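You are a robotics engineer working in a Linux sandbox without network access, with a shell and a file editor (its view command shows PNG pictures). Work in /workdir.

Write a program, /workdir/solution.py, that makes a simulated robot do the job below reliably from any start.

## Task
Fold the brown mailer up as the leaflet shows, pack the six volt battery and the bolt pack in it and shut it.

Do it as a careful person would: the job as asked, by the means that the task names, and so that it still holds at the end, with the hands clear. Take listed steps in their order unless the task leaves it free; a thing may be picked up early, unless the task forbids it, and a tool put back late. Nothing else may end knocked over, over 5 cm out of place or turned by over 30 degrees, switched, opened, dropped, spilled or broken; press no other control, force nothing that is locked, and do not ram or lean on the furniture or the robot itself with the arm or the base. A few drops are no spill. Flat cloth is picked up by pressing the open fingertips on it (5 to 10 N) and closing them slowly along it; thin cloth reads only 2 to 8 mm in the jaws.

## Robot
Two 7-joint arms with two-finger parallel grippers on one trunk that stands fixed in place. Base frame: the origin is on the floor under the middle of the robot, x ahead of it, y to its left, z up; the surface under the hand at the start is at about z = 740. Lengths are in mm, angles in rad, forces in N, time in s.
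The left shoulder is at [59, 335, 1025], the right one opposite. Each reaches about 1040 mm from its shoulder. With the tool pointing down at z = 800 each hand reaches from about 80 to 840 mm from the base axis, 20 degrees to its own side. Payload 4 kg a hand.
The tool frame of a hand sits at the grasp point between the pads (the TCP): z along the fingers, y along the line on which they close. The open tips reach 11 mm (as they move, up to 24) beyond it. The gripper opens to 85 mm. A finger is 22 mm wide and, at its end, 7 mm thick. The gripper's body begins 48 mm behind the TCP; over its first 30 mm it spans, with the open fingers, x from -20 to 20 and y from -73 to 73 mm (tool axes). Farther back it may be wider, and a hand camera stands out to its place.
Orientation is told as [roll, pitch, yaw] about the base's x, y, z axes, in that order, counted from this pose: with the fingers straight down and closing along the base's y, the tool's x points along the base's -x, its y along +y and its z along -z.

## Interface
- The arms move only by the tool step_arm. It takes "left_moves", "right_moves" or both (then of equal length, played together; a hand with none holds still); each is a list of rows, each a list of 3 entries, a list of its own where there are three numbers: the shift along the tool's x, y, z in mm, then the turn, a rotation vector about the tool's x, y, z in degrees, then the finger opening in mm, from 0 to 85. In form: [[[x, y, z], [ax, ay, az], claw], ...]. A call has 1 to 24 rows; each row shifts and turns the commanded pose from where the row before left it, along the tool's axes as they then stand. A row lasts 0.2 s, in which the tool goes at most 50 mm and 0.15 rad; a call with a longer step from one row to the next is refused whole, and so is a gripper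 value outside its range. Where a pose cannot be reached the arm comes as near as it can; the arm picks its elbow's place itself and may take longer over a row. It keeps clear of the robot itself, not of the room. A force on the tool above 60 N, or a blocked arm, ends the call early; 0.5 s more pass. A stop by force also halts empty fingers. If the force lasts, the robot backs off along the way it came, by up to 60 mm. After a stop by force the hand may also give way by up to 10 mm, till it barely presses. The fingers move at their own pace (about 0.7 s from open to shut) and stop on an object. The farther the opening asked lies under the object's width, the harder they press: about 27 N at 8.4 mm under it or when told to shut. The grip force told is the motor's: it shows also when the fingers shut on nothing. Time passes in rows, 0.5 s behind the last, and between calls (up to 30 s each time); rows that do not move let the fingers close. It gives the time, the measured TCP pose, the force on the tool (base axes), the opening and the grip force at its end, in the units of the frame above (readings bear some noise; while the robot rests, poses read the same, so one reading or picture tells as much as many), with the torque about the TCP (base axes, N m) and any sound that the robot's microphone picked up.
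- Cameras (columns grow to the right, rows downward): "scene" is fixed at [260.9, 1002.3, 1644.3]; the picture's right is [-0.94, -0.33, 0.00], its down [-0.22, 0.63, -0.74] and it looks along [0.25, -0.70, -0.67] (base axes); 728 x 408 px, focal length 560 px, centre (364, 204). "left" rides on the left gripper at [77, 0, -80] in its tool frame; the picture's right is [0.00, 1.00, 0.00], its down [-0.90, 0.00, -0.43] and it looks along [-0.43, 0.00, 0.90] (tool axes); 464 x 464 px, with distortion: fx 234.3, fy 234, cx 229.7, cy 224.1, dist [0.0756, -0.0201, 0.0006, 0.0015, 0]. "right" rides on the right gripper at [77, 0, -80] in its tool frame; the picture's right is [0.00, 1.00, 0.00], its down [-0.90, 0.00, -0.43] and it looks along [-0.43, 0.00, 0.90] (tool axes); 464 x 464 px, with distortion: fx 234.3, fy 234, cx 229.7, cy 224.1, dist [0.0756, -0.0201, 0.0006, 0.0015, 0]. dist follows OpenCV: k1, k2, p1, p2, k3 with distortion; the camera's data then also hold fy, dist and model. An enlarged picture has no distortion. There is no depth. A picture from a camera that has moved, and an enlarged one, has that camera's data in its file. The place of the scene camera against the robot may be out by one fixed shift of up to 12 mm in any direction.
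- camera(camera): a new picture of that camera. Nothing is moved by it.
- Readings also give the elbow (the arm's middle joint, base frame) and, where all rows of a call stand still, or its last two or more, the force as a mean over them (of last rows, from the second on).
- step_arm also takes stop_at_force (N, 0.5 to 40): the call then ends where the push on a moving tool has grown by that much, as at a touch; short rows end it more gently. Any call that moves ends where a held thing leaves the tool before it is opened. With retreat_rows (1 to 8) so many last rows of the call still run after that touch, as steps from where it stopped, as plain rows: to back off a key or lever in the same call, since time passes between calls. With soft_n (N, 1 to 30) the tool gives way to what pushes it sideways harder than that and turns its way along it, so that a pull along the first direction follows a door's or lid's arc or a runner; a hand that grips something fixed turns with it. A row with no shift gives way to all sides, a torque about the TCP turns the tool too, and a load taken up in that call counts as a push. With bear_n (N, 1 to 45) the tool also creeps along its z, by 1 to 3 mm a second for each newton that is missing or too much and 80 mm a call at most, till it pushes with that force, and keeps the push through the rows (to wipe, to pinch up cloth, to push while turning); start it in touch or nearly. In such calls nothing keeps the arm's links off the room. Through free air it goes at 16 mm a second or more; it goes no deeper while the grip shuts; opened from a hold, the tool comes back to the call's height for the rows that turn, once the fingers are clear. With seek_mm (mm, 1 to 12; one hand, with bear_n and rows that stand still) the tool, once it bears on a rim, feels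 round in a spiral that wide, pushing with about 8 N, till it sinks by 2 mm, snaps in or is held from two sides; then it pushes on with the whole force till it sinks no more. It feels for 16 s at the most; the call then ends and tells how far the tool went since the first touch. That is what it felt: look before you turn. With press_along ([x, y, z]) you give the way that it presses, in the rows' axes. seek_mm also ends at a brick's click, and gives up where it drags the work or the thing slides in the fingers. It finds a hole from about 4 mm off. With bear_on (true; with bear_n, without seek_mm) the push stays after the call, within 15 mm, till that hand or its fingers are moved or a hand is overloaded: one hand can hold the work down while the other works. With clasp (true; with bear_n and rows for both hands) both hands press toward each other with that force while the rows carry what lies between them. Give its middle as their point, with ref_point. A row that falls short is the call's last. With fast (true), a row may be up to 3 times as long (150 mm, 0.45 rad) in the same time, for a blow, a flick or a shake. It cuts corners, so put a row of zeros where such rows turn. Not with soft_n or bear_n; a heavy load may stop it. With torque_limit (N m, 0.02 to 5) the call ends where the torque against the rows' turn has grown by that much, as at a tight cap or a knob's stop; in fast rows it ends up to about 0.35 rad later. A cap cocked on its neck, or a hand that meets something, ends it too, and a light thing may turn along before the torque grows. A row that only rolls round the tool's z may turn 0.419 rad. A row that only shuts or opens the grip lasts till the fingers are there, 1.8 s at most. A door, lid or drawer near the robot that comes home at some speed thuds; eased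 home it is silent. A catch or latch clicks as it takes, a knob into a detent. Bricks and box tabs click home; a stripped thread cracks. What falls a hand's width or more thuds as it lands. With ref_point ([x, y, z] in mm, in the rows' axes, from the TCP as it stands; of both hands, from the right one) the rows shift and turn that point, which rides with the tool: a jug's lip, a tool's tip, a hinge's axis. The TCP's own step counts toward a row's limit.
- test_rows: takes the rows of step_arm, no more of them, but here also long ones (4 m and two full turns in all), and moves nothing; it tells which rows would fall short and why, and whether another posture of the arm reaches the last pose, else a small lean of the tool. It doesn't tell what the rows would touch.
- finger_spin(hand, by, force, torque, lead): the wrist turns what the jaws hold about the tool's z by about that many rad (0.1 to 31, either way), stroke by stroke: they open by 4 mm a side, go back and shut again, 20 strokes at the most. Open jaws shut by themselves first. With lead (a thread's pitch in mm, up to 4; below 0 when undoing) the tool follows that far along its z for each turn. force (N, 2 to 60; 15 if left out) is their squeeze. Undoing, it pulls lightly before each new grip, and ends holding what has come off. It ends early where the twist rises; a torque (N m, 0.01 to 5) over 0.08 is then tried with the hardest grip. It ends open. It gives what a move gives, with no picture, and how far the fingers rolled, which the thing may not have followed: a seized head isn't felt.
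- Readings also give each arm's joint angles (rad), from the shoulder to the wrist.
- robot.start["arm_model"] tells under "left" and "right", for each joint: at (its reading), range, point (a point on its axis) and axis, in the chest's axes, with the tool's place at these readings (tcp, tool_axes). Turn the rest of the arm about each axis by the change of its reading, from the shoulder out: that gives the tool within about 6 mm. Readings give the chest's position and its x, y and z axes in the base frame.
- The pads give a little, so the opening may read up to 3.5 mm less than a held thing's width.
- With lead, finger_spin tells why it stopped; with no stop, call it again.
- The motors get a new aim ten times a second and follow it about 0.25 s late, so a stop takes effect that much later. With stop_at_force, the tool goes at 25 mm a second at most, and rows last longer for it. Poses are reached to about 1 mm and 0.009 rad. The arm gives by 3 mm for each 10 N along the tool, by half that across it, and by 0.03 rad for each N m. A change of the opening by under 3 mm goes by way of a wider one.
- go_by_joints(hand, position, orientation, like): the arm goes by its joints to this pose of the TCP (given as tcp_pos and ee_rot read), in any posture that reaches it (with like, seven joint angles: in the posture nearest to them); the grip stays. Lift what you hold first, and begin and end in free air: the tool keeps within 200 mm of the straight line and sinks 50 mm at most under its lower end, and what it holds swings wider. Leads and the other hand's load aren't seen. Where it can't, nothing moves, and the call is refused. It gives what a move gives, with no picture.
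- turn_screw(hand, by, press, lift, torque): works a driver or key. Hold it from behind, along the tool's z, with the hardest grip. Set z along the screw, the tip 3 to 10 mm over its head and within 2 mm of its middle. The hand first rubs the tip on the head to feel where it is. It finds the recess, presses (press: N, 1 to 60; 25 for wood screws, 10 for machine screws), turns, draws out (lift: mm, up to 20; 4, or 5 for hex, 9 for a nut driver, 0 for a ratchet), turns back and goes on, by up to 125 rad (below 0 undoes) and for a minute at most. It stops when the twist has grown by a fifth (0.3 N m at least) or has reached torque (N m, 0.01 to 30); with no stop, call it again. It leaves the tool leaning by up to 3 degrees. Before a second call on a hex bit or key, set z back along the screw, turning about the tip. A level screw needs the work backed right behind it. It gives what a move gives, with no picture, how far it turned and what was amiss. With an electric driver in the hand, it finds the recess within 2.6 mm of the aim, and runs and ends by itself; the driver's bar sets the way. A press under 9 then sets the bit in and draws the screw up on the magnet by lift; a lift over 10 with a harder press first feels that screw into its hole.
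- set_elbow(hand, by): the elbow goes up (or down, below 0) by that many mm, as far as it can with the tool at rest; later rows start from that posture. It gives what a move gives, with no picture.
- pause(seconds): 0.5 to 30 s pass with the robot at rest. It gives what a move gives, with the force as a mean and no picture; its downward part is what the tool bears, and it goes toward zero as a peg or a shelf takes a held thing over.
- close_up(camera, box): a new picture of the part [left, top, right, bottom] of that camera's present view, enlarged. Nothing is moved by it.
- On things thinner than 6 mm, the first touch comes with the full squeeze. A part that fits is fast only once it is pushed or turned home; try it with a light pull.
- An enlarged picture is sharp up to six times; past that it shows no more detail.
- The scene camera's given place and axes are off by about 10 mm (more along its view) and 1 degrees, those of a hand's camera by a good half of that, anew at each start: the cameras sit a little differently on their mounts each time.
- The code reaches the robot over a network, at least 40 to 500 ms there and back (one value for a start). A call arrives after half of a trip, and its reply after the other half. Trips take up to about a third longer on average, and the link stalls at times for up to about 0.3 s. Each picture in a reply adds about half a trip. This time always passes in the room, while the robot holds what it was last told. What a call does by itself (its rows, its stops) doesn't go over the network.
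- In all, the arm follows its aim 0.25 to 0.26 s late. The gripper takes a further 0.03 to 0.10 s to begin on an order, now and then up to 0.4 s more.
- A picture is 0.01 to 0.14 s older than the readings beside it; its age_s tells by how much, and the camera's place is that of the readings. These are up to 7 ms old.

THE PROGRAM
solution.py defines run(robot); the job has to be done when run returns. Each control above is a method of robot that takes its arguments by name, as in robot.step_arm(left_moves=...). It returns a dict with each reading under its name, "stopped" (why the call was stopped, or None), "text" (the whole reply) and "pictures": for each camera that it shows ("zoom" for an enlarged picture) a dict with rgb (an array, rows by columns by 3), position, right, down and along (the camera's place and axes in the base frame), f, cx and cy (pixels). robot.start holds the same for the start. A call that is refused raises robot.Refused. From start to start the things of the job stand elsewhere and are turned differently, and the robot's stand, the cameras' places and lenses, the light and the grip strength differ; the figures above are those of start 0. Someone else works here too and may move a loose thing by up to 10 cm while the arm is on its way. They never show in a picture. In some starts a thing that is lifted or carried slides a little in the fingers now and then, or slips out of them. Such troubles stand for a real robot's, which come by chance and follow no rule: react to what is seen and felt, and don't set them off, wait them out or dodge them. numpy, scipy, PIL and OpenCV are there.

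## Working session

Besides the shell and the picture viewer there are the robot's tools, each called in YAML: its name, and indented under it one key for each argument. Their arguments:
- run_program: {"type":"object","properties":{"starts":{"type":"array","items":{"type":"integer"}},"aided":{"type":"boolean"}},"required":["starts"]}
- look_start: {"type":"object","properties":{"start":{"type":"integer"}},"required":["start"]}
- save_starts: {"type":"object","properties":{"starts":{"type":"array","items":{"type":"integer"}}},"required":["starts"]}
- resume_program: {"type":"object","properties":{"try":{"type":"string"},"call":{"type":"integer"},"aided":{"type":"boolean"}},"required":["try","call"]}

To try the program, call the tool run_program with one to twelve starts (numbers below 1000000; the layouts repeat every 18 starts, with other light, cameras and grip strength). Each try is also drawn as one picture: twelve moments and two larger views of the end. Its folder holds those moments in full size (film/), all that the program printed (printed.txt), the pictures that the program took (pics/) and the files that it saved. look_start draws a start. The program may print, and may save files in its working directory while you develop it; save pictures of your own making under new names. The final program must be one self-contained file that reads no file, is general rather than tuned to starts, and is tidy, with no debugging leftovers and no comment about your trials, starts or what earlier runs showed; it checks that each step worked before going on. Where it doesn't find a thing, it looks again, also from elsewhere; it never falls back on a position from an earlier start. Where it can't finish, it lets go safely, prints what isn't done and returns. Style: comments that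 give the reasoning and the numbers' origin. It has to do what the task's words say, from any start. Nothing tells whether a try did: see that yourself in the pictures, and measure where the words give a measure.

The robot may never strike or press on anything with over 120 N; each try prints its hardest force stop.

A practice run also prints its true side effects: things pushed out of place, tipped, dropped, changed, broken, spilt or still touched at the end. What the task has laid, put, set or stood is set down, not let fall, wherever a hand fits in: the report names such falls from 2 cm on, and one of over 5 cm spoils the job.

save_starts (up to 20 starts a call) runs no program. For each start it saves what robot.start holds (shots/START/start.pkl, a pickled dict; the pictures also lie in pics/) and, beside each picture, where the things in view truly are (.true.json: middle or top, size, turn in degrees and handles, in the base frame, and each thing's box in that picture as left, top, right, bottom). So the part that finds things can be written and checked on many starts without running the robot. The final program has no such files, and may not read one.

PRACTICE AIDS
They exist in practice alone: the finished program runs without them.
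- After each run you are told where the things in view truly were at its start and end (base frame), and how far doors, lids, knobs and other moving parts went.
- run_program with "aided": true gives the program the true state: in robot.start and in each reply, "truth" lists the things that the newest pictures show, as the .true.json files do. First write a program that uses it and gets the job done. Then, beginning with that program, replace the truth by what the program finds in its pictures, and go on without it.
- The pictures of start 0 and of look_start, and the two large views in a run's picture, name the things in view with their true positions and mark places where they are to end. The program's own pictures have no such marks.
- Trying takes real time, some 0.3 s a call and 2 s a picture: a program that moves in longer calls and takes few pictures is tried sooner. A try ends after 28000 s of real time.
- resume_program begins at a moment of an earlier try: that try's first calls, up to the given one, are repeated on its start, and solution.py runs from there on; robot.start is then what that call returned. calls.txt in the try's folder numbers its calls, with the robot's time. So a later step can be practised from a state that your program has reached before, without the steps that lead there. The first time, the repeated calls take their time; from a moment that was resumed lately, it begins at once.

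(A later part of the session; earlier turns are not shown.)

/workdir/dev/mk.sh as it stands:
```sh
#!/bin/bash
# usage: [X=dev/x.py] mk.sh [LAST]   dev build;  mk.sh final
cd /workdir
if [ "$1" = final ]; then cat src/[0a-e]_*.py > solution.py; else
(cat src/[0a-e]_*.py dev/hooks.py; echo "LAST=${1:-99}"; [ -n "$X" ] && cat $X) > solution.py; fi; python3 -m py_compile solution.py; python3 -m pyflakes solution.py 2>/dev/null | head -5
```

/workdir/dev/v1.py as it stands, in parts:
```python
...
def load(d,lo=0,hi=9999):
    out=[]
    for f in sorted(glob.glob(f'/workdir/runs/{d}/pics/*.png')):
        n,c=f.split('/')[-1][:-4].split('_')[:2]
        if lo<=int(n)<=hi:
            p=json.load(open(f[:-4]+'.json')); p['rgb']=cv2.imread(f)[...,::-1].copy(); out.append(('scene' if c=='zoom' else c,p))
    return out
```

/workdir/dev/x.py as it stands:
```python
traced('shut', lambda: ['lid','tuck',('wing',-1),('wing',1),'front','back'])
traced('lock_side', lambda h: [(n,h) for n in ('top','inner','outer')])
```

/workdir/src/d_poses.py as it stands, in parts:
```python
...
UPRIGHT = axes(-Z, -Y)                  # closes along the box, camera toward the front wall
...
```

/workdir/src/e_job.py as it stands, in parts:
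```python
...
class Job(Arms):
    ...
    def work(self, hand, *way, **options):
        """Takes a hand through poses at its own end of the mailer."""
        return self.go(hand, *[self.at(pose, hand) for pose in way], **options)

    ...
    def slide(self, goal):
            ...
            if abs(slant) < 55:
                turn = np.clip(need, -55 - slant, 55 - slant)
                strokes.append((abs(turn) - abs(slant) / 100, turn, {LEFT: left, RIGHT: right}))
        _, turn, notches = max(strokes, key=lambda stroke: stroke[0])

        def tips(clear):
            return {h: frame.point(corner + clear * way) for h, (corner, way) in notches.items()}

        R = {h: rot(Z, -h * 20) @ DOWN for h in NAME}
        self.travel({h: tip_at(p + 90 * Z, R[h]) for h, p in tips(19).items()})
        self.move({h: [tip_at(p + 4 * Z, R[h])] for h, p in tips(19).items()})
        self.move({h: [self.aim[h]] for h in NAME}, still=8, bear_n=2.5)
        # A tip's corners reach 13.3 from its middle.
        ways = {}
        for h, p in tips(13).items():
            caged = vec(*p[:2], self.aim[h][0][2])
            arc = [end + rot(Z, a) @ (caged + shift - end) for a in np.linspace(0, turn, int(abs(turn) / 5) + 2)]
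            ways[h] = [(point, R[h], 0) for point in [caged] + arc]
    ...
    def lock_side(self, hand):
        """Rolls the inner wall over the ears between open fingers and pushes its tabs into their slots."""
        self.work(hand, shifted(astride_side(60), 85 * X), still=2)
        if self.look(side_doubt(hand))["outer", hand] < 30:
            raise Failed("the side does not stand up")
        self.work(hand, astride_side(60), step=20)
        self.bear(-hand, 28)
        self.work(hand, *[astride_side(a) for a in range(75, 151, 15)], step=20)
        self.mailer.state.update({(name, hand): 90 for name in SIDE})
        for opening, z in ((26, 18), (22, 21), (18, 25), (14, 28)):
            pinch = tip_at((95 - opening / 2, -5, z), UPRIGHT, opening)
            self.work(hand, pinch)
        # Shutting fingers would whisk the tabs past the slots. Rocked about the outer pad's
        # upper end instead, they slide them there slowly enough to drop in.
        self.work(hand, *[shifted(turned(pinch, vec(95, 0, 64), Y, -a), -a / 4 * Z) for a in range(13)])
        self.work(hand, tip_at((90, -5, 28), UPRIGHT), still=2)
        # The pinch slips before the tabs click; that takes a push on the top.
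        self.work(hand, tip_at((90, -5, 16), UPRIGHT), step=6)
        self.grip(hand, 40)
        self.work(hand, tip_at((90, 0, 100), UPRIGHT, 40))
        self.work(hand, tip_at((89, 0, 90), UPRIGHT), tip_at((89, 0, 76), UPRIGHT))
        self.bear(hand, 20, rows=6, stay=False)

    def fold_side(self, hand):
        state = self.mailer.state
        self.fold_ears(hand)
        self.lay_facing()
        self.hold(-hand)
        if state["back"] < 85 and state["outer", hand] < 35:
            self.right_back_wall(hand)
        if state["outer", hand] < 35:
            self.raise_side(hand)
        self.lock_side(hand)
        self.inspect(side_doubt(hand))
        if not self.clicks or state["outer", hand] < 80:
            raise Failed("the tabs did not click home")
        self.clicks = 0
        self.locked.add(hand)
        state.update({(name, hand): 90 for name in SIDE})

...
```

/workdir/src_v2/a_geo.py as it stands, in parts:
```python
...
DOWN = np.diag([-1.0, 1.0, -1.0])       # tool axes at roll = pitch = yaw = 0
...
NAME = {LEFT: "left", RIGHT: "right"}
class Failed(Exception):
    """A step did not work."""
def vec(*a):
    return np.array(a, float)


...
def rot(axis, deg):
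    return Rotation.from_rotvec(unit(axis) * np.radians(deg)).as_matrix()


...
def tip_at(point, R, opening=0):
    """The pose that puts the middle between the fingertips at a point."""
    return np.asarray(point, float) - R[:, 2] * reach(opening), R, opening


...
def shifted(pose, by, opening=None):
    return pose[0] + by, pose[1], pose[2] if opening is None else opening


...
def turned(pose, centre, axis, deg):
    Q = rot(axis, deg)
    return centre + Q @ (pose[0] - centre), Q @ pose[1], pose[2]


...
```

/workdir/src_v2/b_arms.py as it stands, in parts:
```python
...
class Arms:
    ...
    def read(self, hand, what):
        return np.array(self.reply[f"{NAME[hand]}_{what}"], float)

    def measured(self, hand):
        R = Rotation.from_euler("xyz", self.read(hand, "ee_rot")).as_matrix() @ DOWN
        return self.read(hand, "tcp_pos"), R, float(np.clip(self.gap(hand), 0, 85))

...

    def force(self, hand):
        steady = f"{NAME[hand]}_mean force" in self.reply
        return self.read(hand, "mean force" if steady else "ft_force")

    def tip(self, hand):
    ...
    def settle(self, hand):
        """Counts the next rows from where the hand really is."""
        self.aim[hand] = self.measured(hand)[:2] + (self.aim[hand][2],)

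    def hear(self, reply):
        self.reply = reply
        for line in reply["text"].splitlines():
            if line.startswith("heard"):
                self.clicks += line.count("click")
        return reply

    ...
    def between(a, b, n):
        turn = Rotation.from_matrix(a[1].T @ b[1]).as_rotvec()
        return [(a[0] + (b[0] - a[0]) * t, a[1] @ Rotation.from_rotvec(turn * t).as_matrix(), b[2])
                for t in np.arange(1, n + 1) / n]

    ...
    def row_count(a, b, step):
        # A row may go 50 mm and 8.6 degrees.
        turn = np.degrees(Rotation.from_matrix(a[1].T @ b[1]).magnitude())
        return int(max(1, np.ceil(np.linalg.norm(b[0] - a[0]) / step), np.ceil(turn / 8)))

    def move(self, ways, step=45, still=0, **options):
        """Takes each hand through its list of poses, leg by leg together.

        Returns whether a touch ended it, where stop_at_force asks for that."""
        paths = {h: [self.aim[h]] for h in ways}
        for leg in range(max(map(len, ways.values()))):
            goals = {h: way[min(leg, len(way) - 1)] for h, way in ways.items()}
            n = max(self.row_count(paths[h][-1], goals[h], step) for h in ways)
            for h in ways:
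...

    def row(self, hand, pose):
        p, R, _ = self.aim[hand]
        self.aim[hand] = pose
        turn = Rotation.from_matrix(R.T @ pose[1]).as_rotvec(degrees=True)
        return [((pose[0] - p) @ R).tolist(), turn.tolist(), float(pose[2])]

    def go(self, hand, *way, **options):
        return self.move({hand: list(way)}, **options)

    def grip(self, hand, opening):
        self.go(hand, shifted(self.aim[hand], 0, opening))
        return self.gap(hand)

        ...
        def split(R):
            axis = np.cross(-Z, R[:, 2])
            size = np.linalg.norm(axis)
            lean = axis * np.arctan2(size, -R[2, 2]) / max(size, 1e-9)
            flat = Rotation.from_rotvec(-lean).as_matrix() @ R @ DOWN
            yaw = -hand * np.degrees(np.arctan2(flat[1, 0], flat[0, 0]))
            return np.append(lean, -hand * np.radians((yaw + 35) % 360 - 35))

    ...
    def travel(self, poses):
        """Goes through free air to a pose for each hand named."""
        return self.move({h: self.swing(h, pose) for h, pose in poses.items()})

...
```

```bash
cd /workdir && python3 - <<'E'
import re
p='src/b_arms.py'; s=open(p).read()
old=s[s.index('    def move(self'):s.index('    def row(self')]
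new='''    def move(self, ways, step=45, still=0, again=True, **options):
        """Takes each hand through its list of poses, leg by leg together.

        Returns whether a touch ended it, where stop_at_force asks for that."""
        paths = {h: [self.aim[h]] for h in ways}
        for leg in range(max(map(len, ways.values()))):
            goals = {h: way[min(leg, len(way) - 1)] for h, way in ways.items()}
            n = max(self.row_count(paths[h][-1], goals[h], step) for h in ways)
            for h in ways:
                paths[h] += self.between(paths[h][-1], goals[h], n)
        paths = {h: path[1:] + path[-1:] * still for h, path in paths.items()}
        length = max(map(len, paths.values()))
        for first in range(0, length, 24):
            rows = {f"{NAME[h]}_moves": [self.row(h, pose) for pose in path[first:first + 24]]
                    for h, path in paths.items()}
            why = self.hear(self.robot.step_arm(**rows, **options))["stopped"]
            # The arm gives by 3 mm for 10 N, so more than 16 is not for a load.
            short = "bear_n" not in options and any(self.row_count(self.aim[h], self.measured(h), 16) > 1 for h in ways)
            if not why and not short:
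                continue
            for h in ways:
                self.settle(h)
            if why and "held thing left" in why and not self.carrying:
                # Card sliding off a fingertip also ends a call this way, so the path goes on.
                row = first + int(why.split()[3]) - 1
                return self.move({h: path[row:] for h, path in paths.items()}, step, 0, again, **options)
            if why and "stop_at_force" in options:
                return True
            if not why and again and all(self.unloaded(h) for h in ways):
                # After bearing, the robot counts its rows from deeper than the hand was.
                row = min(first + 24, length) - 1
                return self.move({h: path[row:] for h, path in paths.items()}, step, 0, False, **options)
            raise Failed(why or "a pose was out of reach")
        for h in ways:
            if self.unloaded(h) and not options:
                self.settle(h)
        return False

'''
s=s.replace(old,new)
s=s.replace('''    def force(self, hand):
        steady = f"{NAME[hand]}_mean force" in self.reply
        return self.read(hand, "mean force" if steady else "ft_force")
''','''    def unloaded(self, hand):
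        steady = f"{NAME[hand]}_mean force" in self.reply
        return np.linalg.norm(self.read(hand, "mean force" if steady else "ft_force")) < 2.5
''')
open(p,'w').write(s)

p='src/e_job.py'; s=open(p).read()
s=s.replace('''        R = {h: rot(Z, -h * 20) @ DOWN for h in NAME}
        self.travel({h: tip_at(p + 90''','''        # Close to the trunk the elbow is near its end, so there the wrist leans outward.
        nearest = {h: min(p[0], (end + rot(Z, turn) @ (p + shift - end))[0]) for h, p in tips(19).items()}
        R = {h: rot(Y, 12 * (nearest[h] < 300)) @ rot(Z, -h * 20) @ DOWN for h in NAME}
        self.travel({h: tip_at(p + 90''')
old=s[s.index('        for opening, z in ((26, 18)'):s.index('        self.work(hand, tip_at((90, 0, 100), UPRIGHT, 40))')]
new='''        # The tabs meet the floor early; rising fingers lift them along it.
        for opening, z in ((26, 18), (22, 21), (18, 25), (14, 30)):
            pinch = tip_at((95 - opening / 2, -5, z), UPRIGHT, opening)
            self.work(hand, pinch)
        # A tab fits its slot over 1.3 mm only, and shutting fingers would whisk it past. So they rock
        # about the outer pad's upper end, and sink meanwhile to draw the wall down when it can go.
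        for part in np.split(np.linspace((2, 0), (16, 18), 24), 6):
            self.work(hand, *[shifted(turned(pinch, vec(95, 0, 66), Y, -angle), -drop * Z)
                              for angle, drop in part])
        self.grip(hand, 40)
'''
s=s.replace(old,new)
s=s.replace('''        if state["back"] < 85 and state["outer", hand] < 35:''','''        if state["back"] < 85:''')
open(p,'w').write(s)
E
grep -n "self.force\|\.force(" src/*.py; X=dev/x.py dev/mk.sh 9
```

```text
(no output)
```

run_program:
  starts: [1,8,10,11,12,13,14,15,16]
  aided: true

```text
start 1: the program ran to its end; ended at 508 s after 320 calls; force stops 0; side effects: none; picture: runs/046_start1/film.png
truly, at the start (base frame, mm): brown mailer middle [454.0, -105.0, 741.0], turned -161.0 degrees; six volt battery middle [381.0, 178.0, 752.0], turned 3.0 degrees; brown mailer inside top [455.0, -108.0, 743.0], turned -161.0 degrees; bolt pack middle [555.0, -489.0, 749.0], turned 43.0 degrees; brown mailer tuck flap middle [539.0, -347.0, 741.0], turned to -0.0 degrees (shut 90.0, open 0.0); brown mailer lid middle [512.0, -269.0, 741.0], turned to -0.0 degrees (shut 90.0, open 0.0); brown mailer right lid wing middle [410.0, -304.0, 741.0], turned to 0.0 degrees (shut 90.0, open 0.0); brown mailer left lid wing middle [613.0, -234.0, 741.0], turned to 0.0 degrees (shut 90.0, open 0.0); brown mailer left front ear middle [533.0, 15.0, 741.0], turned to -0.0 degrees (shut 90.0, open 0.0); brown mailer back wall middle [483.0, -188.0, 741.0], turned to -0.0 degrees (shut 90.0, open 0.0); brown mailer right back ear middle [375.0, -224.0, 741.0], turned to 0.0 degrees (shut 90.0, open 0.0); brown mailer left outer wall middle [574.0, -63.0, 741.0], turned to -0.0 degrees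 (shut 90.0, open 0.0); brown mailer left wall top middle [610.0, -50.0, 741.0], turned to 0.0 degrees (shut 90.0, open 0.0); brown mailer left inner wall middle [644.0, -38.0, 741.0], turned to 0.0 degrees (shut 90.0, open 0.0); brown mailer front wall middle [425.0, -22.0, 741.0], turned to 0.0 degrees (shut 90.0, open 0.0); brown mailer left back ear middle [590.0, -149.0, 741.0], turned to 0.0 degrees (shut 90.0, open 0.0)
truly, at the end (base frame, mm): brown mailer middle [470.0, -6.0, 741.0], turned -88.0 degrees; six volt battery middle [379.0, 425.0, 752.0], turned 19.0 degrees; brown mailer inside top [474.0, -5.0, 743.0], turned -88.0 degrees; bolt pack middle [555.0, -489.0, 749.0], turned 43.0 degrees; brown mailer left lid wing middle [529.0, 103.0, 861.0], turned to 1.1 degrees (shut 90.0, open 0.0); brown mailer right lid wing middle [536.0, -111.0, 861.0], turned to 0.1 degrees (shut 90.0, open 0.0); brown mailer right wall top middle [472.0, -96.0, 809.0], turned to 93.0 degrees (shut 90.0, open 0.0); brown mailer left wall top middle [467.0, 85.0, 809.0], turned to 92.7 degrees (shut 90.0, open 0.0); brown mailer right outer wall middle [473.0, -99.0, 776.0], turned to 89.6 degrees (shut 90.0, open 0.0); brown mailer left outer wall middle [467.0, 88.0, 776.0], turned to 89.6 degrees (shut 90.0, open 0.0); brown mailer right inner wall middle [472.0, -92.0, 776.0], turned to 86.4 degrees (shut 90.0, open 0.0); brown mailer left inner wall middle [467.0, 81.0, 776.0], turned to 86.7 degrees (shut 90.0, open 0.0); brown mailer left back ear middle [500.0, 85.0, 776.0], turned to 89.4 degrees (shut 90.0, open 0.0); brown mailer tuck flap middle [539.0, -4.0, 944.0], turned to 0.3 degrees (shut 90.0, open 0.0); brown mailer right back ear middle [505.0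, -95.0, 776.0], turned to 89.6 degrees (shut 90.0, open 0.0); brown mailer lid middle [533.0, -4.0, 862.0], turned to 0.4 degrees (shut 90.0, open 0.0)
truly, parts that move: brown mailer tuck flap turns from 90 (shut) to 0 (open) degrees: -0 at the start, -0 to 0.4 on the way, 0.3 at the end; brown mailer lid turns from 90 (shut) to 0 (open) degrees: -0 at the start, -0 to 8.5 on the way, 0.4 at the end; brown mailer right lid wing turns from 90 (shut) to 0 (open) degrees: 0 at the start, 0 to 0.2 on the way, 0.1 at the end; brown mailer left lid wing turns from 90 (shut) to 0 (open) degrees: 0 at the start, 0 to 1.2 on the way, 1.1 at the end; brown mailer left front ear turns from 90 (shut) to 0 (open) degrees: -0 at the start, -23.7 to 157.8 on the way, 89.5 at the end; brown mailer back wall turns from 90 (shut) to 0 (open) degrees: -0 at the start, -0.4 to 149.6 on the way, 85.4 at the end; brown mailer right back ear turns from 90 (shut) to 0 (open) degrees: 0 at the start, -34 to 155.7 on the way, 89.6 at the end; brown mailer left outer wall turns from 90 (shut) to 0 (open) degrees: -0 at the start, -2.2 to 90.4 on the way, 89.6 at the end
Not done: packing the battery, packing the bolt pack, folding the left wing, folding the right wing, shutting the lid.

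start 8: the program ran to its end; ended at 279 s after 210 calls; force stops 0; side effects: none; picture: runs/046_start8/film.png
truly, at the start (base frame, mm): brown mailer middle [535.0, -88.0, 741.0], turned 94.0 degrees; six volt battery middle [382.0, 199.0, 752.0], turned 78.0 degrees; brown mailer inside top [531.0, -88.0, 743.0], turned 94.0 degrees; bolt pack middle [440.0, -371.0, 749.0], turned 16.0 degrees; brown mailer right inner wall middle [520.0, 113.0, 741.0], turned to 0.0 degrees (shut 90.0, open 0.0); brown mailer right wall top middle [523.0, 76.0, 741.0], turned to 0.0 degrees (shut 90.0, open 0.0); brown mailer right outer wall middle [526.0, 39.0, 741.0], turned to -0.0 degrees (shut 90.0, open 0.0); brown mailer right front ear middle [613.0, 32.0, 741.0], turned to -0.0 degrees (shut 90.0, open 0.0); brown mailer right back ear middle [441.0, 19.0, 741.0], turned to 0.0 degrees (shut 90.0, open 0.0); brown mailer right lid wing middle [354.0, 6.0, 741.0], turned to 0.0 degrees (shut 90.0, open 0.0); brown mailer front wall middle [623.0, -81.0, 741.0], turned to 0.0 degrees (shut 90.0, open 0.0); leaflet middle [779.0, -35.0, 873.0], turned -79.0 degrees; brown mailer back wall middle [447.0, -95.0, 741.0], turned to -0.0 degrees (shut 90.0, open 0.0); brown mailer left back ear middle [457.0, -208.0, 741.0], turned to 0.0 degrees (shut 90.0, open 0.0); brown mailer left inner wall middle [550.0, -289.0, 741.0], turned to 0.0 degrees (shut 90.0, open 0.0); brown mailer left wall top middle [548.0, -252.0, 741.0], turned to 0.0 degrees (shut 90.0, open 0.0)
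truly, at the end (base frame, mm): brown mailer middle [538.0, -33.0, 742.0], turned 94.0 degrees; six volt battery middle [385.0, 427.0, 752.0], turned 20.0 degrees; brown mailer inside top [534.0, -33.0, 743.0], turned 94.0 degrees; bolt pack middle [439.0, -425.0, 749.0], turned 160.0 degrees; brown mailer left lid wing middle [372.0, -152.0, 742.0], turned to 0.0 degrees (shut 90.0, open 0.0); brown mailer left back ear middle [460.0, -153.0, 742.0], turned to 0.1 degrees (shut 90.0, open 0.0); brown mailer left inner wall middle [552.0, -234.0, 742.0], turned to 0.0 degrees (shut 90.0, open 0.0); brown mailer left wall top middle [550.0, -197.0, 742.0], turned to 0.1 degrees (shut 90.0, open 0.0); brown mailer left outer wall middle [547.0, -160.0, 742.0], turned to -0.0 degrees (shut 90.0, open 0.0); brown mailer right inner wall middle [524.0, 168.0, 742.0], turned to 0.1 degrees (shut 90.0, open 0.0); brown mailer lid middle [364.0, -45.0, 742.0], turned to 0.0 degrees (shut 90.0, open 0.0); brown mailer back wall middle [450.0, -39.0, 742.0], turned to -0.0 degrees (shut 90.0, open 0.0); brown mailer left front ear middle [633.0, -140.0, 742.0], turned to 0.1 degrees (shut 90.0, open 0.0); brown mailer tuck flap middle [282.0, -51.0, 742.0], turned to -0.0 degrees (shut 90.0, open 0.0); brown mailer right wall top middle [526.0, 132.0, 742.0], turned to -0.1 degrees (shut 90.0, open 0.0); brown mailer right back ear middle [444.0, 75.0, 742.0], turned to 0.0 degrees (shut 90.0, open 0.0)
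truly, parts that move: brown mailer right inner wall turns from 90 (shut) to 0 (open) degrees: 0 at the start, 0 to 0.1 on the way, 0.1 at the end; brown mailer right wall top turns from 90 (shut) to 0 (open) degrees: 0 at the start, -0.1 to 0 on the way, -0.1 at the end; brown mailer right outer wall turns from 90 (shut) to 0 (open) degrees: -0 at the start, -0 to -0 on the way, 0 at the end; brown mailer right front ear turns from 90 (shut) to 0 (open) degrees: -0 at the start, -0 to -0 on the way, -0 at the end; brown mailer right back ear turns from 90 (shut) to 0 (open) degrees: 0 at the start, 0 to 0 on the way, 0 at the end; brown mailer right lid wing turns from 90 (shut) to 0 (open) degrees: 0 at the start, 0 to 0 on the way, 0 at the end; brown mailer front wall turns from 90 (shut) to 0 (open) degrees: 0 at the start, 0 to 0.1 on the way, 0.1 at the end; brown mailer back wall turns from 90 (shut) to 0 (open) degrees: -0 at the start, -0 to -0 on the way, -0 at the end
folding the front wall: the mailer was not found again
while letting go: the mailer was not found again
folding the front wall: the mailer was not found again
while letting go: the mailer was not found again
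folding the front wall: the mailer was not found again
while letting go: the mailer was not found again
folding the front wall: the mailer was not found again
while letting go: the mailer was not found again
folding the front wall: the mailer was not found again
while letting go: the mailer was not found again
Not done: folding the front wall, folding the back wall, folding the right ears, folding the left ears, locking the left side, locking the right side, packing the battery, packing the bolt pack, folding the left wing, folding the right wing, shutting the lid.

start 10: the program ran to its end; ended at 555 s after 352 calls; force stops 0; side effects: none; picture: runs/046_start10/film.png
truly, at the start (base frame, mm): brown mailer middle [431.0, 26.0, 741.0], turned -78.0 degrees; six volt battery middle [589.0, 290.0, 752.0], turned -129.0 degrees; brown mailer inside top [435.0, 26.0, 743.0], turned -78.0 degrees; bolt pack middle [550.0, -287.0, 749.0], turned 13.0 degrees; brown mailer left back ear middle [492.0, 155.0, 741.0], turned to 0.0 degrees (shut 90.0, open 0.0); brown mailer right inner wall middle [472.0, -172.0, 741.0], turned to 0.0 degrees (shut 90.0, open 0.0); brown mailer left lid wing middle [580.0, 166.0, 741.0], turned to 0.0 degrees (shut 90.0, open 0.0); brown mailer left wall top middle [397.0, 187.0, 741.0], turned to 0.0 degrees (shut 90.0, open 0.0); brown mailer left inner wall middle [390.0, 223.0, 741.0], turned to 0.0 degrees (shut 90.0, open 0.0); brown mailer right wall top middle [465.0, -136.0, 741.0], turned to 0.0 degrees (shut 90.0, open 0.0); brown mailer left outer wall middle [405.0, 150.0, 741.0], turned to -0.0 degrees (shut 90.0, open 0.0); brown mailer right outer wall middle [457.0, -99.0, 741.0], turned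 to -0.0 degrees (shut 90.0, open 0.0); brown mailer right back ear middle [539.0, -68.0, 741.0], turned to 0.0 degrees (shut 90.0, open 0.0); brown mailer back wall middle [517.0, 44.0, 741.0], turned to -0.0 degrees (shut 90.0, open 0.0); brown mailer right front ear middle [369.0, -104.0, 741.0], turned to -0.0 degrees (shut 90.0, open 0.0); brown mailer lid middle [602.0, 61.0, 741.0], turned to -0.0 degrees (shut 90.0, open 0.0)
truly, at the end (base frame, mm): brown mailer middle [476.0, -5.0, 741.0], turned -89.0 degrees; six volt battery middle [590.0, 426.0, 752.0], turned -160.0 degrees; brown mailer inside top [480.0, -5.0, 743.0], turned -89.0 degrees; bolt pack middle [551.0, -425.0, 749.0], turned 160.0 degrees; brown mailer left lid wing middle [535.0, 103.0, 861.0], turned to 1.2 degrees (shut 90.0, open 0.0); brown mailer right lid wing middle [539.0, -111.0, 862.0], turned to 0.0 degrees (shut 90.0, open 0.0); brown mailer right wall top middle [477.0, -95.0, 809.0], turned to 92.9 degrees (shut 90.0, open 0.0); brown mailer left wall top middle [474.0, 86.0, 809.0], turned to 92.4 degrees (shut 90.0, open 0.0); brown mailer right outer wall middle [478.0, -98.0, 776.0], turned to 89.6 degrees (shut 90.0, open 0.0); brown mailer left outer wall middle [474.0, 89.0, 776.0], turned to 89.6 degrees (shut 90.0, open 0.0); brown mailer left front ear middle [444.0, 85.0, 774.0], turned to 89.5 degrees (shut 90.0, open 0.0); brown mailer right inner wall middle [477.0, -91.0, 776.0], turned to 86.5 degrees (shut 90.0, open 0.0); brown mailer left inner wall middle [474.0, 82.0, 776.0], turned to 87.0 degrees (shut 90.0, open 0.0); brown mailer tuck flap middle [542.0, -4.0, 944.0], turned to 0.2 degrees (shut 90.0, open 0.0); brown mailer left back ear middle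 [506.0, 86.0, 776.0], turned to 89.5 degrees (shut 90.0, open 0.0); brown mailer right back ear middle [510.0, -94.0, 776.0], turned to 89.6 degrees (shut 90.0, open 0.0)
truly, parts that move: brown mailer left back ear turns from 90 (shut) to 0 (open) degrees: 0 at the start, -40.4 to 157.3 on the way, 89.5 at the end; brown mailer right inner wall turns from 90 (shut) to 0 (open) degrees: 0 at the start, 0 to 110 on the way, 86.5 at the end; brown mailer left lid wing turns from 90 (shut) to 0 (open) degrees: 0 at the start, 0 to 1.3 on the way, 1.2 at the end; brown mailer left wall top turns from 90 (shut) to 0 (open) degrees: 0 at the start, -1 to 98.9 on the way, 92.4 at the end; brown mailer left inner wall turns from 90 (shut) to 0 (open) degrees: 0 at the start, 0 to 110.3 on the way, 87 at the end; brown mailer right wall top turns from 90 (shut) to 0 (open) degrees: 0 at the start, 0 to 98.7 on the way, 92.9 at the end; brown mailer left outer wall turns from 90 (shut) to 0 (open) degrees: -0 at the start, -1.7 to 90.4 on the way, 89.6 at the end; brown mailer right outer wall turns from 90 (shut) to 0 (open) degrees: -0 at the start, -0 to 90.4 on the way, 89.6 at the end
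finding the things: the flat mailer was not found
Not done: packing the battery, packing the bolt pack, folding the left wing, folding the right wing, shutting the lid.

start 11: the program ran to its end; ended at 544 s after 327 calls; force stops 0; side effects: none; picture: runs/046_start11/film.png
truly, at the start (base frame, mm): brown mailer middle [444.0, -45.0, 741.0], turned -127.0 degrees; six volt battery middle [568.0, 390.0, 752.0], turned -52.0 degrees; brown mailer inside top [447.0, -48.0, 743.0], turned -127.0 degrees; bolt pack middle [381.0, -338.0, 749.0], turned -175.0 degrees; brown mailer left inner wall middle [564.0, 116.0, 741.0], turned to 0.0 degrees (shut 90.0, open 0.0); brown mailer left wall top middle [542.0, 87.0, 741.0], turned to 0.0 degrees (shut 90.0, open 0.0); brown mailer left front ear middle [442.0, 98.0, 741.0], turned to -0.0 degrees (shut 90.0, open 0.0); brown mailer left outer wall middle [520.0, 57.0, 741.0], turned to -0.0 degrees (shut 90.0, open 0.0); brown mailer right lid wing middle [520.0, -235.0, 741.0], turned to 0.0 degrees (shut 90.0, open 0.0); brown mailer right back ear middle [445.0, -188.0, 741.0], turned to 0.0 degrees (shut 90.0, open 0.0); brown mailer lid middle [584.0, -149.0, 741.0], turned to -0.0 degrees (shut 90.0, open 0.0); brown mailer back wall middle [514.0, -98.0, 741.0], turned to -0.0 degrees (shut 90.0, open 0.0); brown mailer left back ear middle [581.0, -6.0, 741.0], turned to 0.0 degrees (shut 90.0, open 0.0); brown mailer right outer wall middle [368.0, -148.0, 741.0], turned to -0.0 degrees (shut 90.0, open 0.0); brown mailer tuck flap middle [650.0, -199.0, 741.0], turned to -0.0 degrees (shut 90.0, open 0.0); brown mailer right wall top middle [345.0, -178.0, 741.0], turned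 to 0.0 degrees (shut 90.0, open 0.0)
truly, at the end (base frame, mm): brown mailer middle [468.0, -5.0, 741.0], turned -90.0 degrees; six volt battery middle [568.0, 423.0, 752.0], turned -159.0 degrees; brown mailer inside top [472.0, -5.0, 743.0], turned -90.0 degrees; bolt pack middle [378.0, -424.0, 749.0], turned -20.0 degrees; brown mailer right lid wing middle [527.0, -111.0, 862.0], turned to 0.3 degrees (shut 90.0, open 0.0); brown mailer left lid wing middle [526.0, 103.0, 862.0], turned to 1.0 degrees (shut 90.0, open 0.0); brown mailer right wall top middle [468.0, -95.0, 809.0], turned to 92.9 degrees (shut 90.0, open 0.0); brown mailer left wall top middle [467.0, 86.0, 809.0], turned to 90.7 degrees (shut 90.0, open 0.0); brown mailer right outer wall middle [468.0, -98.0, 776.0], turned to 89.6 degrees (shut 90.0, open 0.0); brown mailer left outer wall middle [467.0, 89.0, 776.0], turned to 89.6 degrees (shut 90.0, open 0.0); brown mailer right inner wall middle [468.0, -91.0, 776.0], turned to 86.5 degrees (shut 90.0, open 0.0); brown mailer tuck flap middle [530.0, -4.0, 944.0], turned to 0.2 degrees (shut 90.0, open 0.0); brown mailer left inner wall middle [467.0, 82.0, 776.0], turned to 88.7 degrees (shut 90.0, open 0.0); brown mailer right back ear middle [499.0, -94.0, 775.0], turned to 89.8 degrees (shut 90.0, open 0.0); brown mailer left back ear middle [499.0, 86.0, 775.0], turned to 89.5 degrees (shut 90.0, open 0.0); brown mailer lid middle [527.0, -4.0, 862.0], turned to 0.4 degrees (shut 90.0, open 0.0)
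truly, parts that move: brown mailer left inner wall turns from 90 (shut) to 0 (open) degrees: 0 at the start, 0 to 110 on the way, 88.7 at the end; brown mailer left wall top turns from 90 (shut) to 0 (open) degrees: 0 at the start, -0.9 to 98.9 on the way, 90.7 at the end; brown mailer left front ear turns from 90 (shut) to 0 (open) degrees: -0 at the start, -25.9 to 158 on the way, 89.5 at the end; brown mailer left outer wall turns from 90 (shut) to 0 (open) degrees: -0 at the start, -2.9 to 90.5 on the way, 89.6 at the end; brown mailer right lid wing turns from 90 (shut) to 0 (open) degrees: 0 at the start, 0 to 0.5 on the way, 0.3 at the end; brown mailer right back ear turns from 90 (shut) to 0 (open) degrees: 0 at the start, -49.9 to 157.9 on the way, 89.8 at the end; brown mailer lid turns from 90 (shut) to 0 (open) degrees: -0 at the start, -1.9 to 9.3 on the way, 0.4 at the end; brown mailer back wall turns from 90 (shut) to 0 (open) degrees: -0 at the start, -0.3 to 153.7 on the way, 87.4 at the end
Not done: packing the battery, packing the bolt pack, folding the left wing, folding the right wing, shutting the lid.

start 12: the program ran to its end; ended at 522 s after 335 calls; force stops 0; side effects: none; picture: runs/046_start12/film.png
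truly, at the start (base frame, mm): brown mailer middle [428.0, 70.0, 741.0], turned -70.0 degrees; six volt battery middle [514.0, 437.0, 752.0], turned -26.0 degrees; brown mailer inside top [431.0, 71.0, 743.0], turned -70.0 degrees; bolt pack middle [583.0, -198.0, 749.0], turned 75.0 degrees; brown mailer right front ear middle [386.0, -67.0, 741.0], turned to -0.0 degrees (shut 90.0, open 0.0); brown mailer front wall middle [345.0, 40.0, 741.0], turned to 0.0 degrees (shut 90.0, open 0.0); brown mailer right outer wall middle [472.0, -50.0, 741.0], turned to -0.0 degrees (shut 90.0, open 0.0); brown mailer right wall top middle [485.0, -85.0, 741.0], turned to 0.0 degrees (shut 90.0, open 0.0); brown mailer right inner wall middle [497.0, -119.0, 741.0], turned to 0.0 degrees (shut 90.0, open 0.0); brown mailer left lid wing middle [554.0, 230.0, 741.0], turned to 0.0 degrees (shut 90.0, open 0.0); brown mailer left back ear middle [470.0, 206.0, 741.0], turned to 0.0 degrees (shut 90.0, open 0.0); brown mailer left inner wall middle [358.0, 259.0, 741.0], turned to 0.0 degrees (shut 90.0, open 0.0); brown mailer right back ear middle [548.0, -7.0, 741.0], turned to 0.0 degrees (shut 90.0, open 0.0); brown mailer left wall top middle [371.0, 225.0, 741.0], turned to 0.0 degrees (shut 90.0, open 0.0); brown mailer back wall middle [510.0, 100.0, 741.0], turned to -0.0 degrees (shut 90.0, open 0.0); brown mailer left front ear middle [307.0, 147.0, 741.0], turned to -0.0 degrees (shut 90.0, open 0.0)
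truly, at the end (base frame, mm): brown mailer middle [472.0, 0.0, 741.0], turned -90.0 degrees; six volt battery middle [514.0, 437.0, 752.0], turned -26.0 degrees; brown mailer inside top [476.0, 0.0, 743.0], turned -90.0 degrees; bolt pack middle [585.0, -425.0, 749.0], turned 160.0 degrees; brown mailer right lid wing middle [529.0, -107.0, 862.0], turned to 0.2 degrees (shut 90.0, open 0.0); brown mailer left lid wing middle [527.0, 108.0, 862.0], turned to 0.9 degrees (shut 90.0, open 0.0); brown mailer right wall top middle [473.0, -90.0, 809.0], turned to 90.4 degrees (shut 90.0, open 0.0); brown mailer left wall top middle [472.0, 90.0, 809.0], turned to 93.0 degrees (shut 90.0, open 0.0); brown mailer right outer wall middle [473.0, -93.0, 776.0], turned to 89.6 degrees (shut 90.0, open 0.0); brown mailer tuck flap middle [529.0, 1.0, 945.0], turned to 0.2 degrees (shut 90.0, open 0.0); brown mailer left outer wall middle [472.0, 94.0, 776.0], turned to 89.6 degrees (shut 90.0, open 0.0); brown mailer right inner wall middle [473.0, -86.0, 776.0], turned to 89.0 degrees (shut 90.0, open 0.0); brown mailer left inner wall middle [472.0, 87.0, 776.0], turned to 86.4 degrees (shut 90.0, open 0.0); brown mailer right back ear middle [504.0, -90.0, 774.0], turned to 89.8 degrees (shut 90.0, open 0.0); brown mailer left back ear middle [502.0, 91.0, 774.0], turned to 89.5 degrees (shut 90.0, open 0.0); brown mailer lid middle [528.0, 1.0, 862.0], turned to -0.1 degrees (shut 90.0, open 0.0)
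truly, parts that move: brown mailer right front ear turns from 90 (shut) to 0 (open) degrees: -0 at the start, -27 to 161 on the way, 89.9 at the end; brown mailer front wall turns from 90 (shut) to 0 (open) degrees: 0 at the start, 0 to 146.3 on the way, 89.7 at the end; brown mailer right outer wall turns from 90 (shut) to 0 (open) degrees: -0 at the start, -0 to 90.4 on the way, 89.6 at the end; brown mailer right wall top turns from 90 (shut) to 0 (open) degrees: 0 at the start, 0 to 99.3 on the way, 90.4 at the end; brown mailer right inner wall turns from 90 (shut) to 0 (open) degrees: 0 at the start, 0 to 108.9 on the way, 89 at the end; brown mailer left lid wing turns from 90 (shut) to 0 (open) degrees: 0 at the start, 0 to 1 on the way, 0.9 at the end; brown mailer left back ear turns from 90 (shut) to 0 (open) degrees: 0 at the start, -37 to 156.8 on the way, 89.5 at the end; brown mailer left inner wall turns from 90 (shut) to 0 (open) degrees: 0 at the start, 0 to 99.7 on the way, 86.4 at the end
Not done: packing the battery, packing the bolt pack, folding the left wing, folding the right wing, shutting the lid.

start 13: the program ran to its end; ended at 311 s after 218 calls; force stops 0; side effects: none; picture: runs/046_start13/film.png
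truly, at the start (base frame, mm): brown mailer middle [509.0, -38.0, 741.0], turned -27.0 degrees; six volt battery middle [420.0, 260.0, 752.0], turned 86.0 degrees; brown mailer inside top [511.0, -35.0, 743.0], turned -27.0 degrees; bolt pack middle [681.0, -382.0, 749.0], turned 10.0 degrees; brown mailer right front ear middle [572.0, -167.0, 741.0], turned to -0.0 degrees (shut 90.0, open 0.0); brown mailer front wall middle [470.0, -116.0, 741.0], turned to 0.0 degrees (shut 90.0, open 0.0); brown mailer left back ear middle [447.0, 90.0, 741.0], turned to 0.0 degrees (shut 90.0, open 0.0); brown mailer left lid wing middle [492.0, 166.0, 741.0], turned to 0.0 degrees (shut 90.0, open 0.0); brown mailer left outer wall middle [396.0, 19.0, 741.0], turned to -0.0 degrees (shut 90.0, open 0.0); brown mailer left wall top middle [362.0, 36.0, 741.0], turned to 0.0 degrees (shut 90.0, open 0.0); brown mailer back wall middle [549.0, 40.0, 741.0], turned to -0.0 degrees (shut 90.0, open 0.0); brown mailer left inner wall middle [329.0, 53.0, 741.0], turned to 0.0 degrees (shut 90.0, open 0.0); brown mailer lid middle [588.0, 118.0, 741.0], turned to -0.0 degrees (shut 90.0, open 0.0); brown mailer right outer wall middle [623.0, -96.0, 741.0], turned to -0.0 degrees (shut 90.0, open 0.0); brown mailer right wall top middle [656.0, -113.0, 741.0], turned to 0.0 degrees (shut 90.0, open 0.0); brown mailer left front ear middle [369.0, -64.0, 741.0], turned to -0.0 degrees (shut 90.0, open 0.0)
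truly, at the end (base frame, mm): brown mailer middle [552.0, -60.0, 742.0], turned -53.0 degrees; six volt battery middle [418.0, 422.0, 752.0], turned 20.0 degrees; brown mailer inside top [555.0, -58.0, 743.0], turned -53.0 degrees; bolt pack middle [614.0, -423.0, 749.0], turned 160.0 degrees; brown mailer right front ear middle [552.0, -203.0, 742.0], turned to 0.6 degrees (shut 90.0, open 0.0); brown mailer front wall middle [482.0, -113.0, 742.0], turned to 0.2 degrees (shut 90.0, open 0.0); brown mailer right outer wall middle [630.0, -162.0, 742.0], turned to 0.5 degrees (shut 90.0, open 0.0); brown mailer right wall top middle [652.0, -191.0, 742.0], turned to 0.3 degrees (shut 90.0, open 0.0); brown mailer right inner wall middle [674.0, -220.0, 743.0], turned to 0.2 degrees (shut 90.0, open 0.0); brown mailer left inner wall middle [430.0, 100.0, 742.0], turned to -0.4 degrees (shut 90.0, open 0.0); brown mailer left lid wing middle [626.0, 131.0, 742.0], turned to 0.5 degrees (shut 90.0, open 0.0); brown mailer left wall top middle [452.0, 71.0, 742.0], turned to -0.3 degrees (shut 90.0, open 0.0); brown mailer left back ear middle [552.0, 83.0, 742.0], turned to -0.2 degrees (shut 90.0, open 0.0); brown mailer left front ear middle [414.0, -22.0, 742.0], turned to 0.0 degrees (shut 90.0, open 0.0); brown mailer right back ear middle [690.0, -98.0, 742.0], turned to 0.5 degrees (shut 90.0, open 0.0); brown mailer left outer wall middle [475.0, 41.0, 742.0], turned to 0.4 degrees (shut 90.0, open 0.0)
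truly, parts that move: brown mailer right front ear turns from 90 (shut) to 0 (open) degrees: -0 at the start, -0 to 0.6 on the way, 0.6 at the end; brown mailer front wall turns from 90 (shut) to 0 (open) degrees: 0 at the start, 0 to 0.2 on the way, 0.2 at the end; brown mailer left back ear turns from 90 (shut) to 0 (open) degrees: 0 at the start, -0.2 to 0 on the way, -0.2 at the end; brown mailer left lid wing turns from 90 (shut) to 0 (open) degrees: 0 at the start, 0 to 0.5 on the way, 0.5 at the end; brown mailer left outer wall turns from 90 (shut) to 0 (open) degrees: -0 at the start, -0 to 0.4 on the way, 0.4 at the end; brown mailer left wall top turns from 90 (shut) to 0 (open) degrees: 0 at the start, -0.3 to 0 on the way, -0.3 at the end; brown mailer back wall turns from 90 (shut) to 0 (open) degrees: -0 at the start, -0.1 to -0 on the way, -0.1 at the end; brown mailer left inner wall turns from 90 (shut) to 0 (open) degrees: 0 at the start, -0.4 to 0 on the way, -0.4 at the end
folding the front wall: the mailer was not found again
while letting go: the mailer was not found again
folding the front wall: the mailer was not found again
while letting go: the mailer was not found again
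folding the front wall: the mailer was not found again
while letting go: the mailer was not found again
folding the front wall: the mailer was not found again
while letting go: the mailer was not found again
folding the front wall: the mailer was not found again
while letting go: the mailer was not found again
Not done: folding the front wall, folding the back wall, folding the right ears, folding the left ears, locking the left side, locking the right side, packing the battery, packing the bolt pack, folding the left wing, folding the right wing, shutting the lid.

start 14: the program ran to its end; ended at 105 s after 62 calls; force stops 0; side effects: none; picture: runs/046_start14/film.png
truly, at the start (base frame, mm): brown mailer middle [422.0, 74.0, 741.0], turned -173.0 degrees; six volt battery middle [314.0, 368.0, 752.0], turned 53.0 degrees; brown mailer inside top [422.0, 70.0, 743.0], turned -173.0 degrees; bolt pack middle [382.0, -329.0, 749.0], turned -57.0 degrees; brown mailer left lid wing middle [549.0, -86.0, 741.0], turned to 0.0 degrees (shut 90.0, open 0.0); brown mailer left front ear middle [525.0, 174.0, 741.0], turned to -0.0 degrees (shut 90.0, open 0.0); brown mailer lid middle [443.0, -99.0, 741.0], turned to -0.0 degrees (shut 90.0, open 0.0); brown mailer tuck flap middle [452.0, -181.0, 741.0], turned to -0.0 degrees (shut 90.0, open 0.0); brown mailer front wall middle [411.0, 161.0, 741.0], turned to 0.0 degrees (shut 90.0, open 0.0); brown mailer left back ear middle [545.0, 2.0, 741.0], turned to 0.0 degrees (shut 90.0, open 0.0); brown mailer back wall middle [432.0, -13.0, 741.0], turned to -0.0 degrees (shut 90.0, open 0.0); brown mailer left outer wall middle [548.0, 89.0, 741.0], turned to -0.0 degrees (shut 90.0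, open 0.0); brown mailer left wall top middle [585.0, 94.0, 741.0], turned to 0.0 degrees (shut 90.0, open 0.0); brown mailer right lid wing middle [336.0, -112.0, 741.0], turned to 0.0 degrees (shut 90.0, open 0.0); brown mailer left inner wall middle [622.0, 98.0, 741.0], turned to 0.0 degrees (shut 90.0, open 0.0); brown mailer right front ear middle [298.0, 147.0, 741.0], turned to -0.0 degrees (shut 90.0, open 0.0)
truly, at the end (base frame, mm): brown mailer middle [422.0, 74.0, 741.0], turned -173.0 degrees; six volt battery middle [314.0, 368.0, 752.0], turned 53.0 degrees; brown mailer inside top [422.0, 70.0, 743.0], turned -173.0 degrees; bolt pack middle [382.0, -329.0, 749.0], turned -57.0 degrees; brown mailer tuck flap middle [452.0, -181.0, 741.0], turned to -0.0 degrees (shut 90.0, open 0.0); brown mailer front wall middle [411.0, 161.0, 741.0], turned to 0.0 degrees (shut 90.0, open 0.0); brown mailer left front ear middle [525.0, 174.0, 741.0], turned to -0.0 degrees (shut 90.0, open 0.0); brown mailer lid middle [443.0, -99.0, 741.0], turned to -0.0 degrees (shut 90.0, open 0.0); brown mailer right lid wing middle [336.0, -112.0, 741.0], turned to 0.0 degrees (shut 90.0, open 0.0); brown mailer right front ear middle [298.0, 147.0, 741.0], turned to -0.0 degrees (shut 90.0, open 0.0); brown mailer left lid wing middle [549.0, -86.0, 741.0], turned to 0.0 degrees (shut 90.0, open 0.0); brown mailer left outer wall middle [548.0, 89.0, 741.0], turned to -0.0 degrees (shut 90.0, open 0.0); brown mailer left wall top middle [585.0, 94.0, 741.0], turned to 0.0 degrees (shut 90.0, open 0.0); brown mailer left inner wall middle [622.0, 98.0, 741.0], turned to 0.0 degrees (shut 90.0, open 0.0)
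truly, parts that move: brown mailer left lid wing turns from 90 (shut) to 0 (open) degrees: 0 at the start, 0 to 0 on the way, 0 at the end; brown mailer left front ear turns from 90 (shut) to 0 (open) degrees: -0 at the start, -0 to -0 on the way, -0 at the end; brown mailer lid turns from 90 (shut) to 0 (open) degrees: -0 at the start, -0 to -0 on the way, -0 at the end; brown mailer tuck flap turns from 90 (shut) to 0 (open) degrees: -0 at the start, -0 to -0 on the way, -0 at the end; brown mailer front wall turns from 90 (shut) to 0 (open) degrees: 0 at the start, 0 to 0 on the way, 0 at the end; brown mailer left back ear turns from 90 (shut) to 0 (open) degrees: 0 at the start, 0 to 0 on the way, 0 at the end; brown mailer back wall turns from 90 (shut) to 0 (open) degrees: -0 at the start, -0 to -0 on the way, -0 at the end; brown mailer left outer wall turns from 90 (shut) to 0 (open) degrees: -0 at the start, -0 to -0 on the way, -0 at the end
finding the things: the flat mailer was not found
finding the things: the flat mailer was not found
finding the things: the flat mailer was not found
finding the things: the flat mailer was not found
finding the things: the flat mailer was not found
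Not done: finding the things, putting the battery aside, putting the bolt pack aside, folding the front wall, folding the back wall, folding the right ears, folding the left ears, locking the left side, locking the right side, packing the battery, packing the bolt pack, folding the left wing, folding the right wing, shutting the lid.

start 15: the program ran to its end; ended at 496 s after 336 calls; force stops 0; side effects: none; picture: runs/046_start15/film.png
truly, at the start (base frame, mm): brown mailer middle [485.0, 98.0, 741.0], turned -164.0 degrees; six volt battery middle [531.0, 325.0, 752.0], turned 2.0 degrees; brown mailer inside top [486.0, 94.0, 743.0], turned -164.0 degrees; bolt pack middle [579.0, -325.0, 749.0], turned -10.0 degrees; brown mailer tuck flap middle [557.0, -149.0, 741.0], turned to -0.0 degrees (shut 90.0, open 0.0); brown mailer front wall middle [460.0, 182.0, 741.0], turned to 0.0 degrees (shut 90.0, open 0.0); brown mailer lid middle [533.0, -70.0, 741.0], turned to -0.0 degrees (shut 90.0, open 0.0); brown mailer left front ear middle [570.0, 212.0, 741.0], turned to -0.0 degrees (shut 90.0, open 0.0); brown mailer right lid wing middle [430.0, -100.0, 741.0], turned to 0.0 degrees (shut 90.0, open 0.0); brown mailer left lid wing middle [636.0, -40.0, 741.0], turned to 0.0 degrees (shut 90.0, open 0.0); brown mailer back wall middle [509.0, 13.0, 741.0], turned to -0.0 degrees (shut 90.0, open 0.0); brown mailer left outer wall middle [607.0, 133.0, 741.0], turned to -0.0 degrees (shut 90.0, open 0.0); brown mailer right front ear middle [351.0, 149.0, 741.0], turned to -0.0 degrees (shut 90.0, open 0.0); brown mailer right back ear middle [400.0, -17.0, 741.0], turned to 0.0 degrees (shut 90.0, open 0.0); brown mailer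 left wall top middle [643.0, 144.0, 741.0], turned to 0.0 degrees (shut 90.0, open 0.0); brown mailer left back ear middle [618.0, 46.0, 741.0], turned to 0.0 degrees (shut 90.0, open 0.0)
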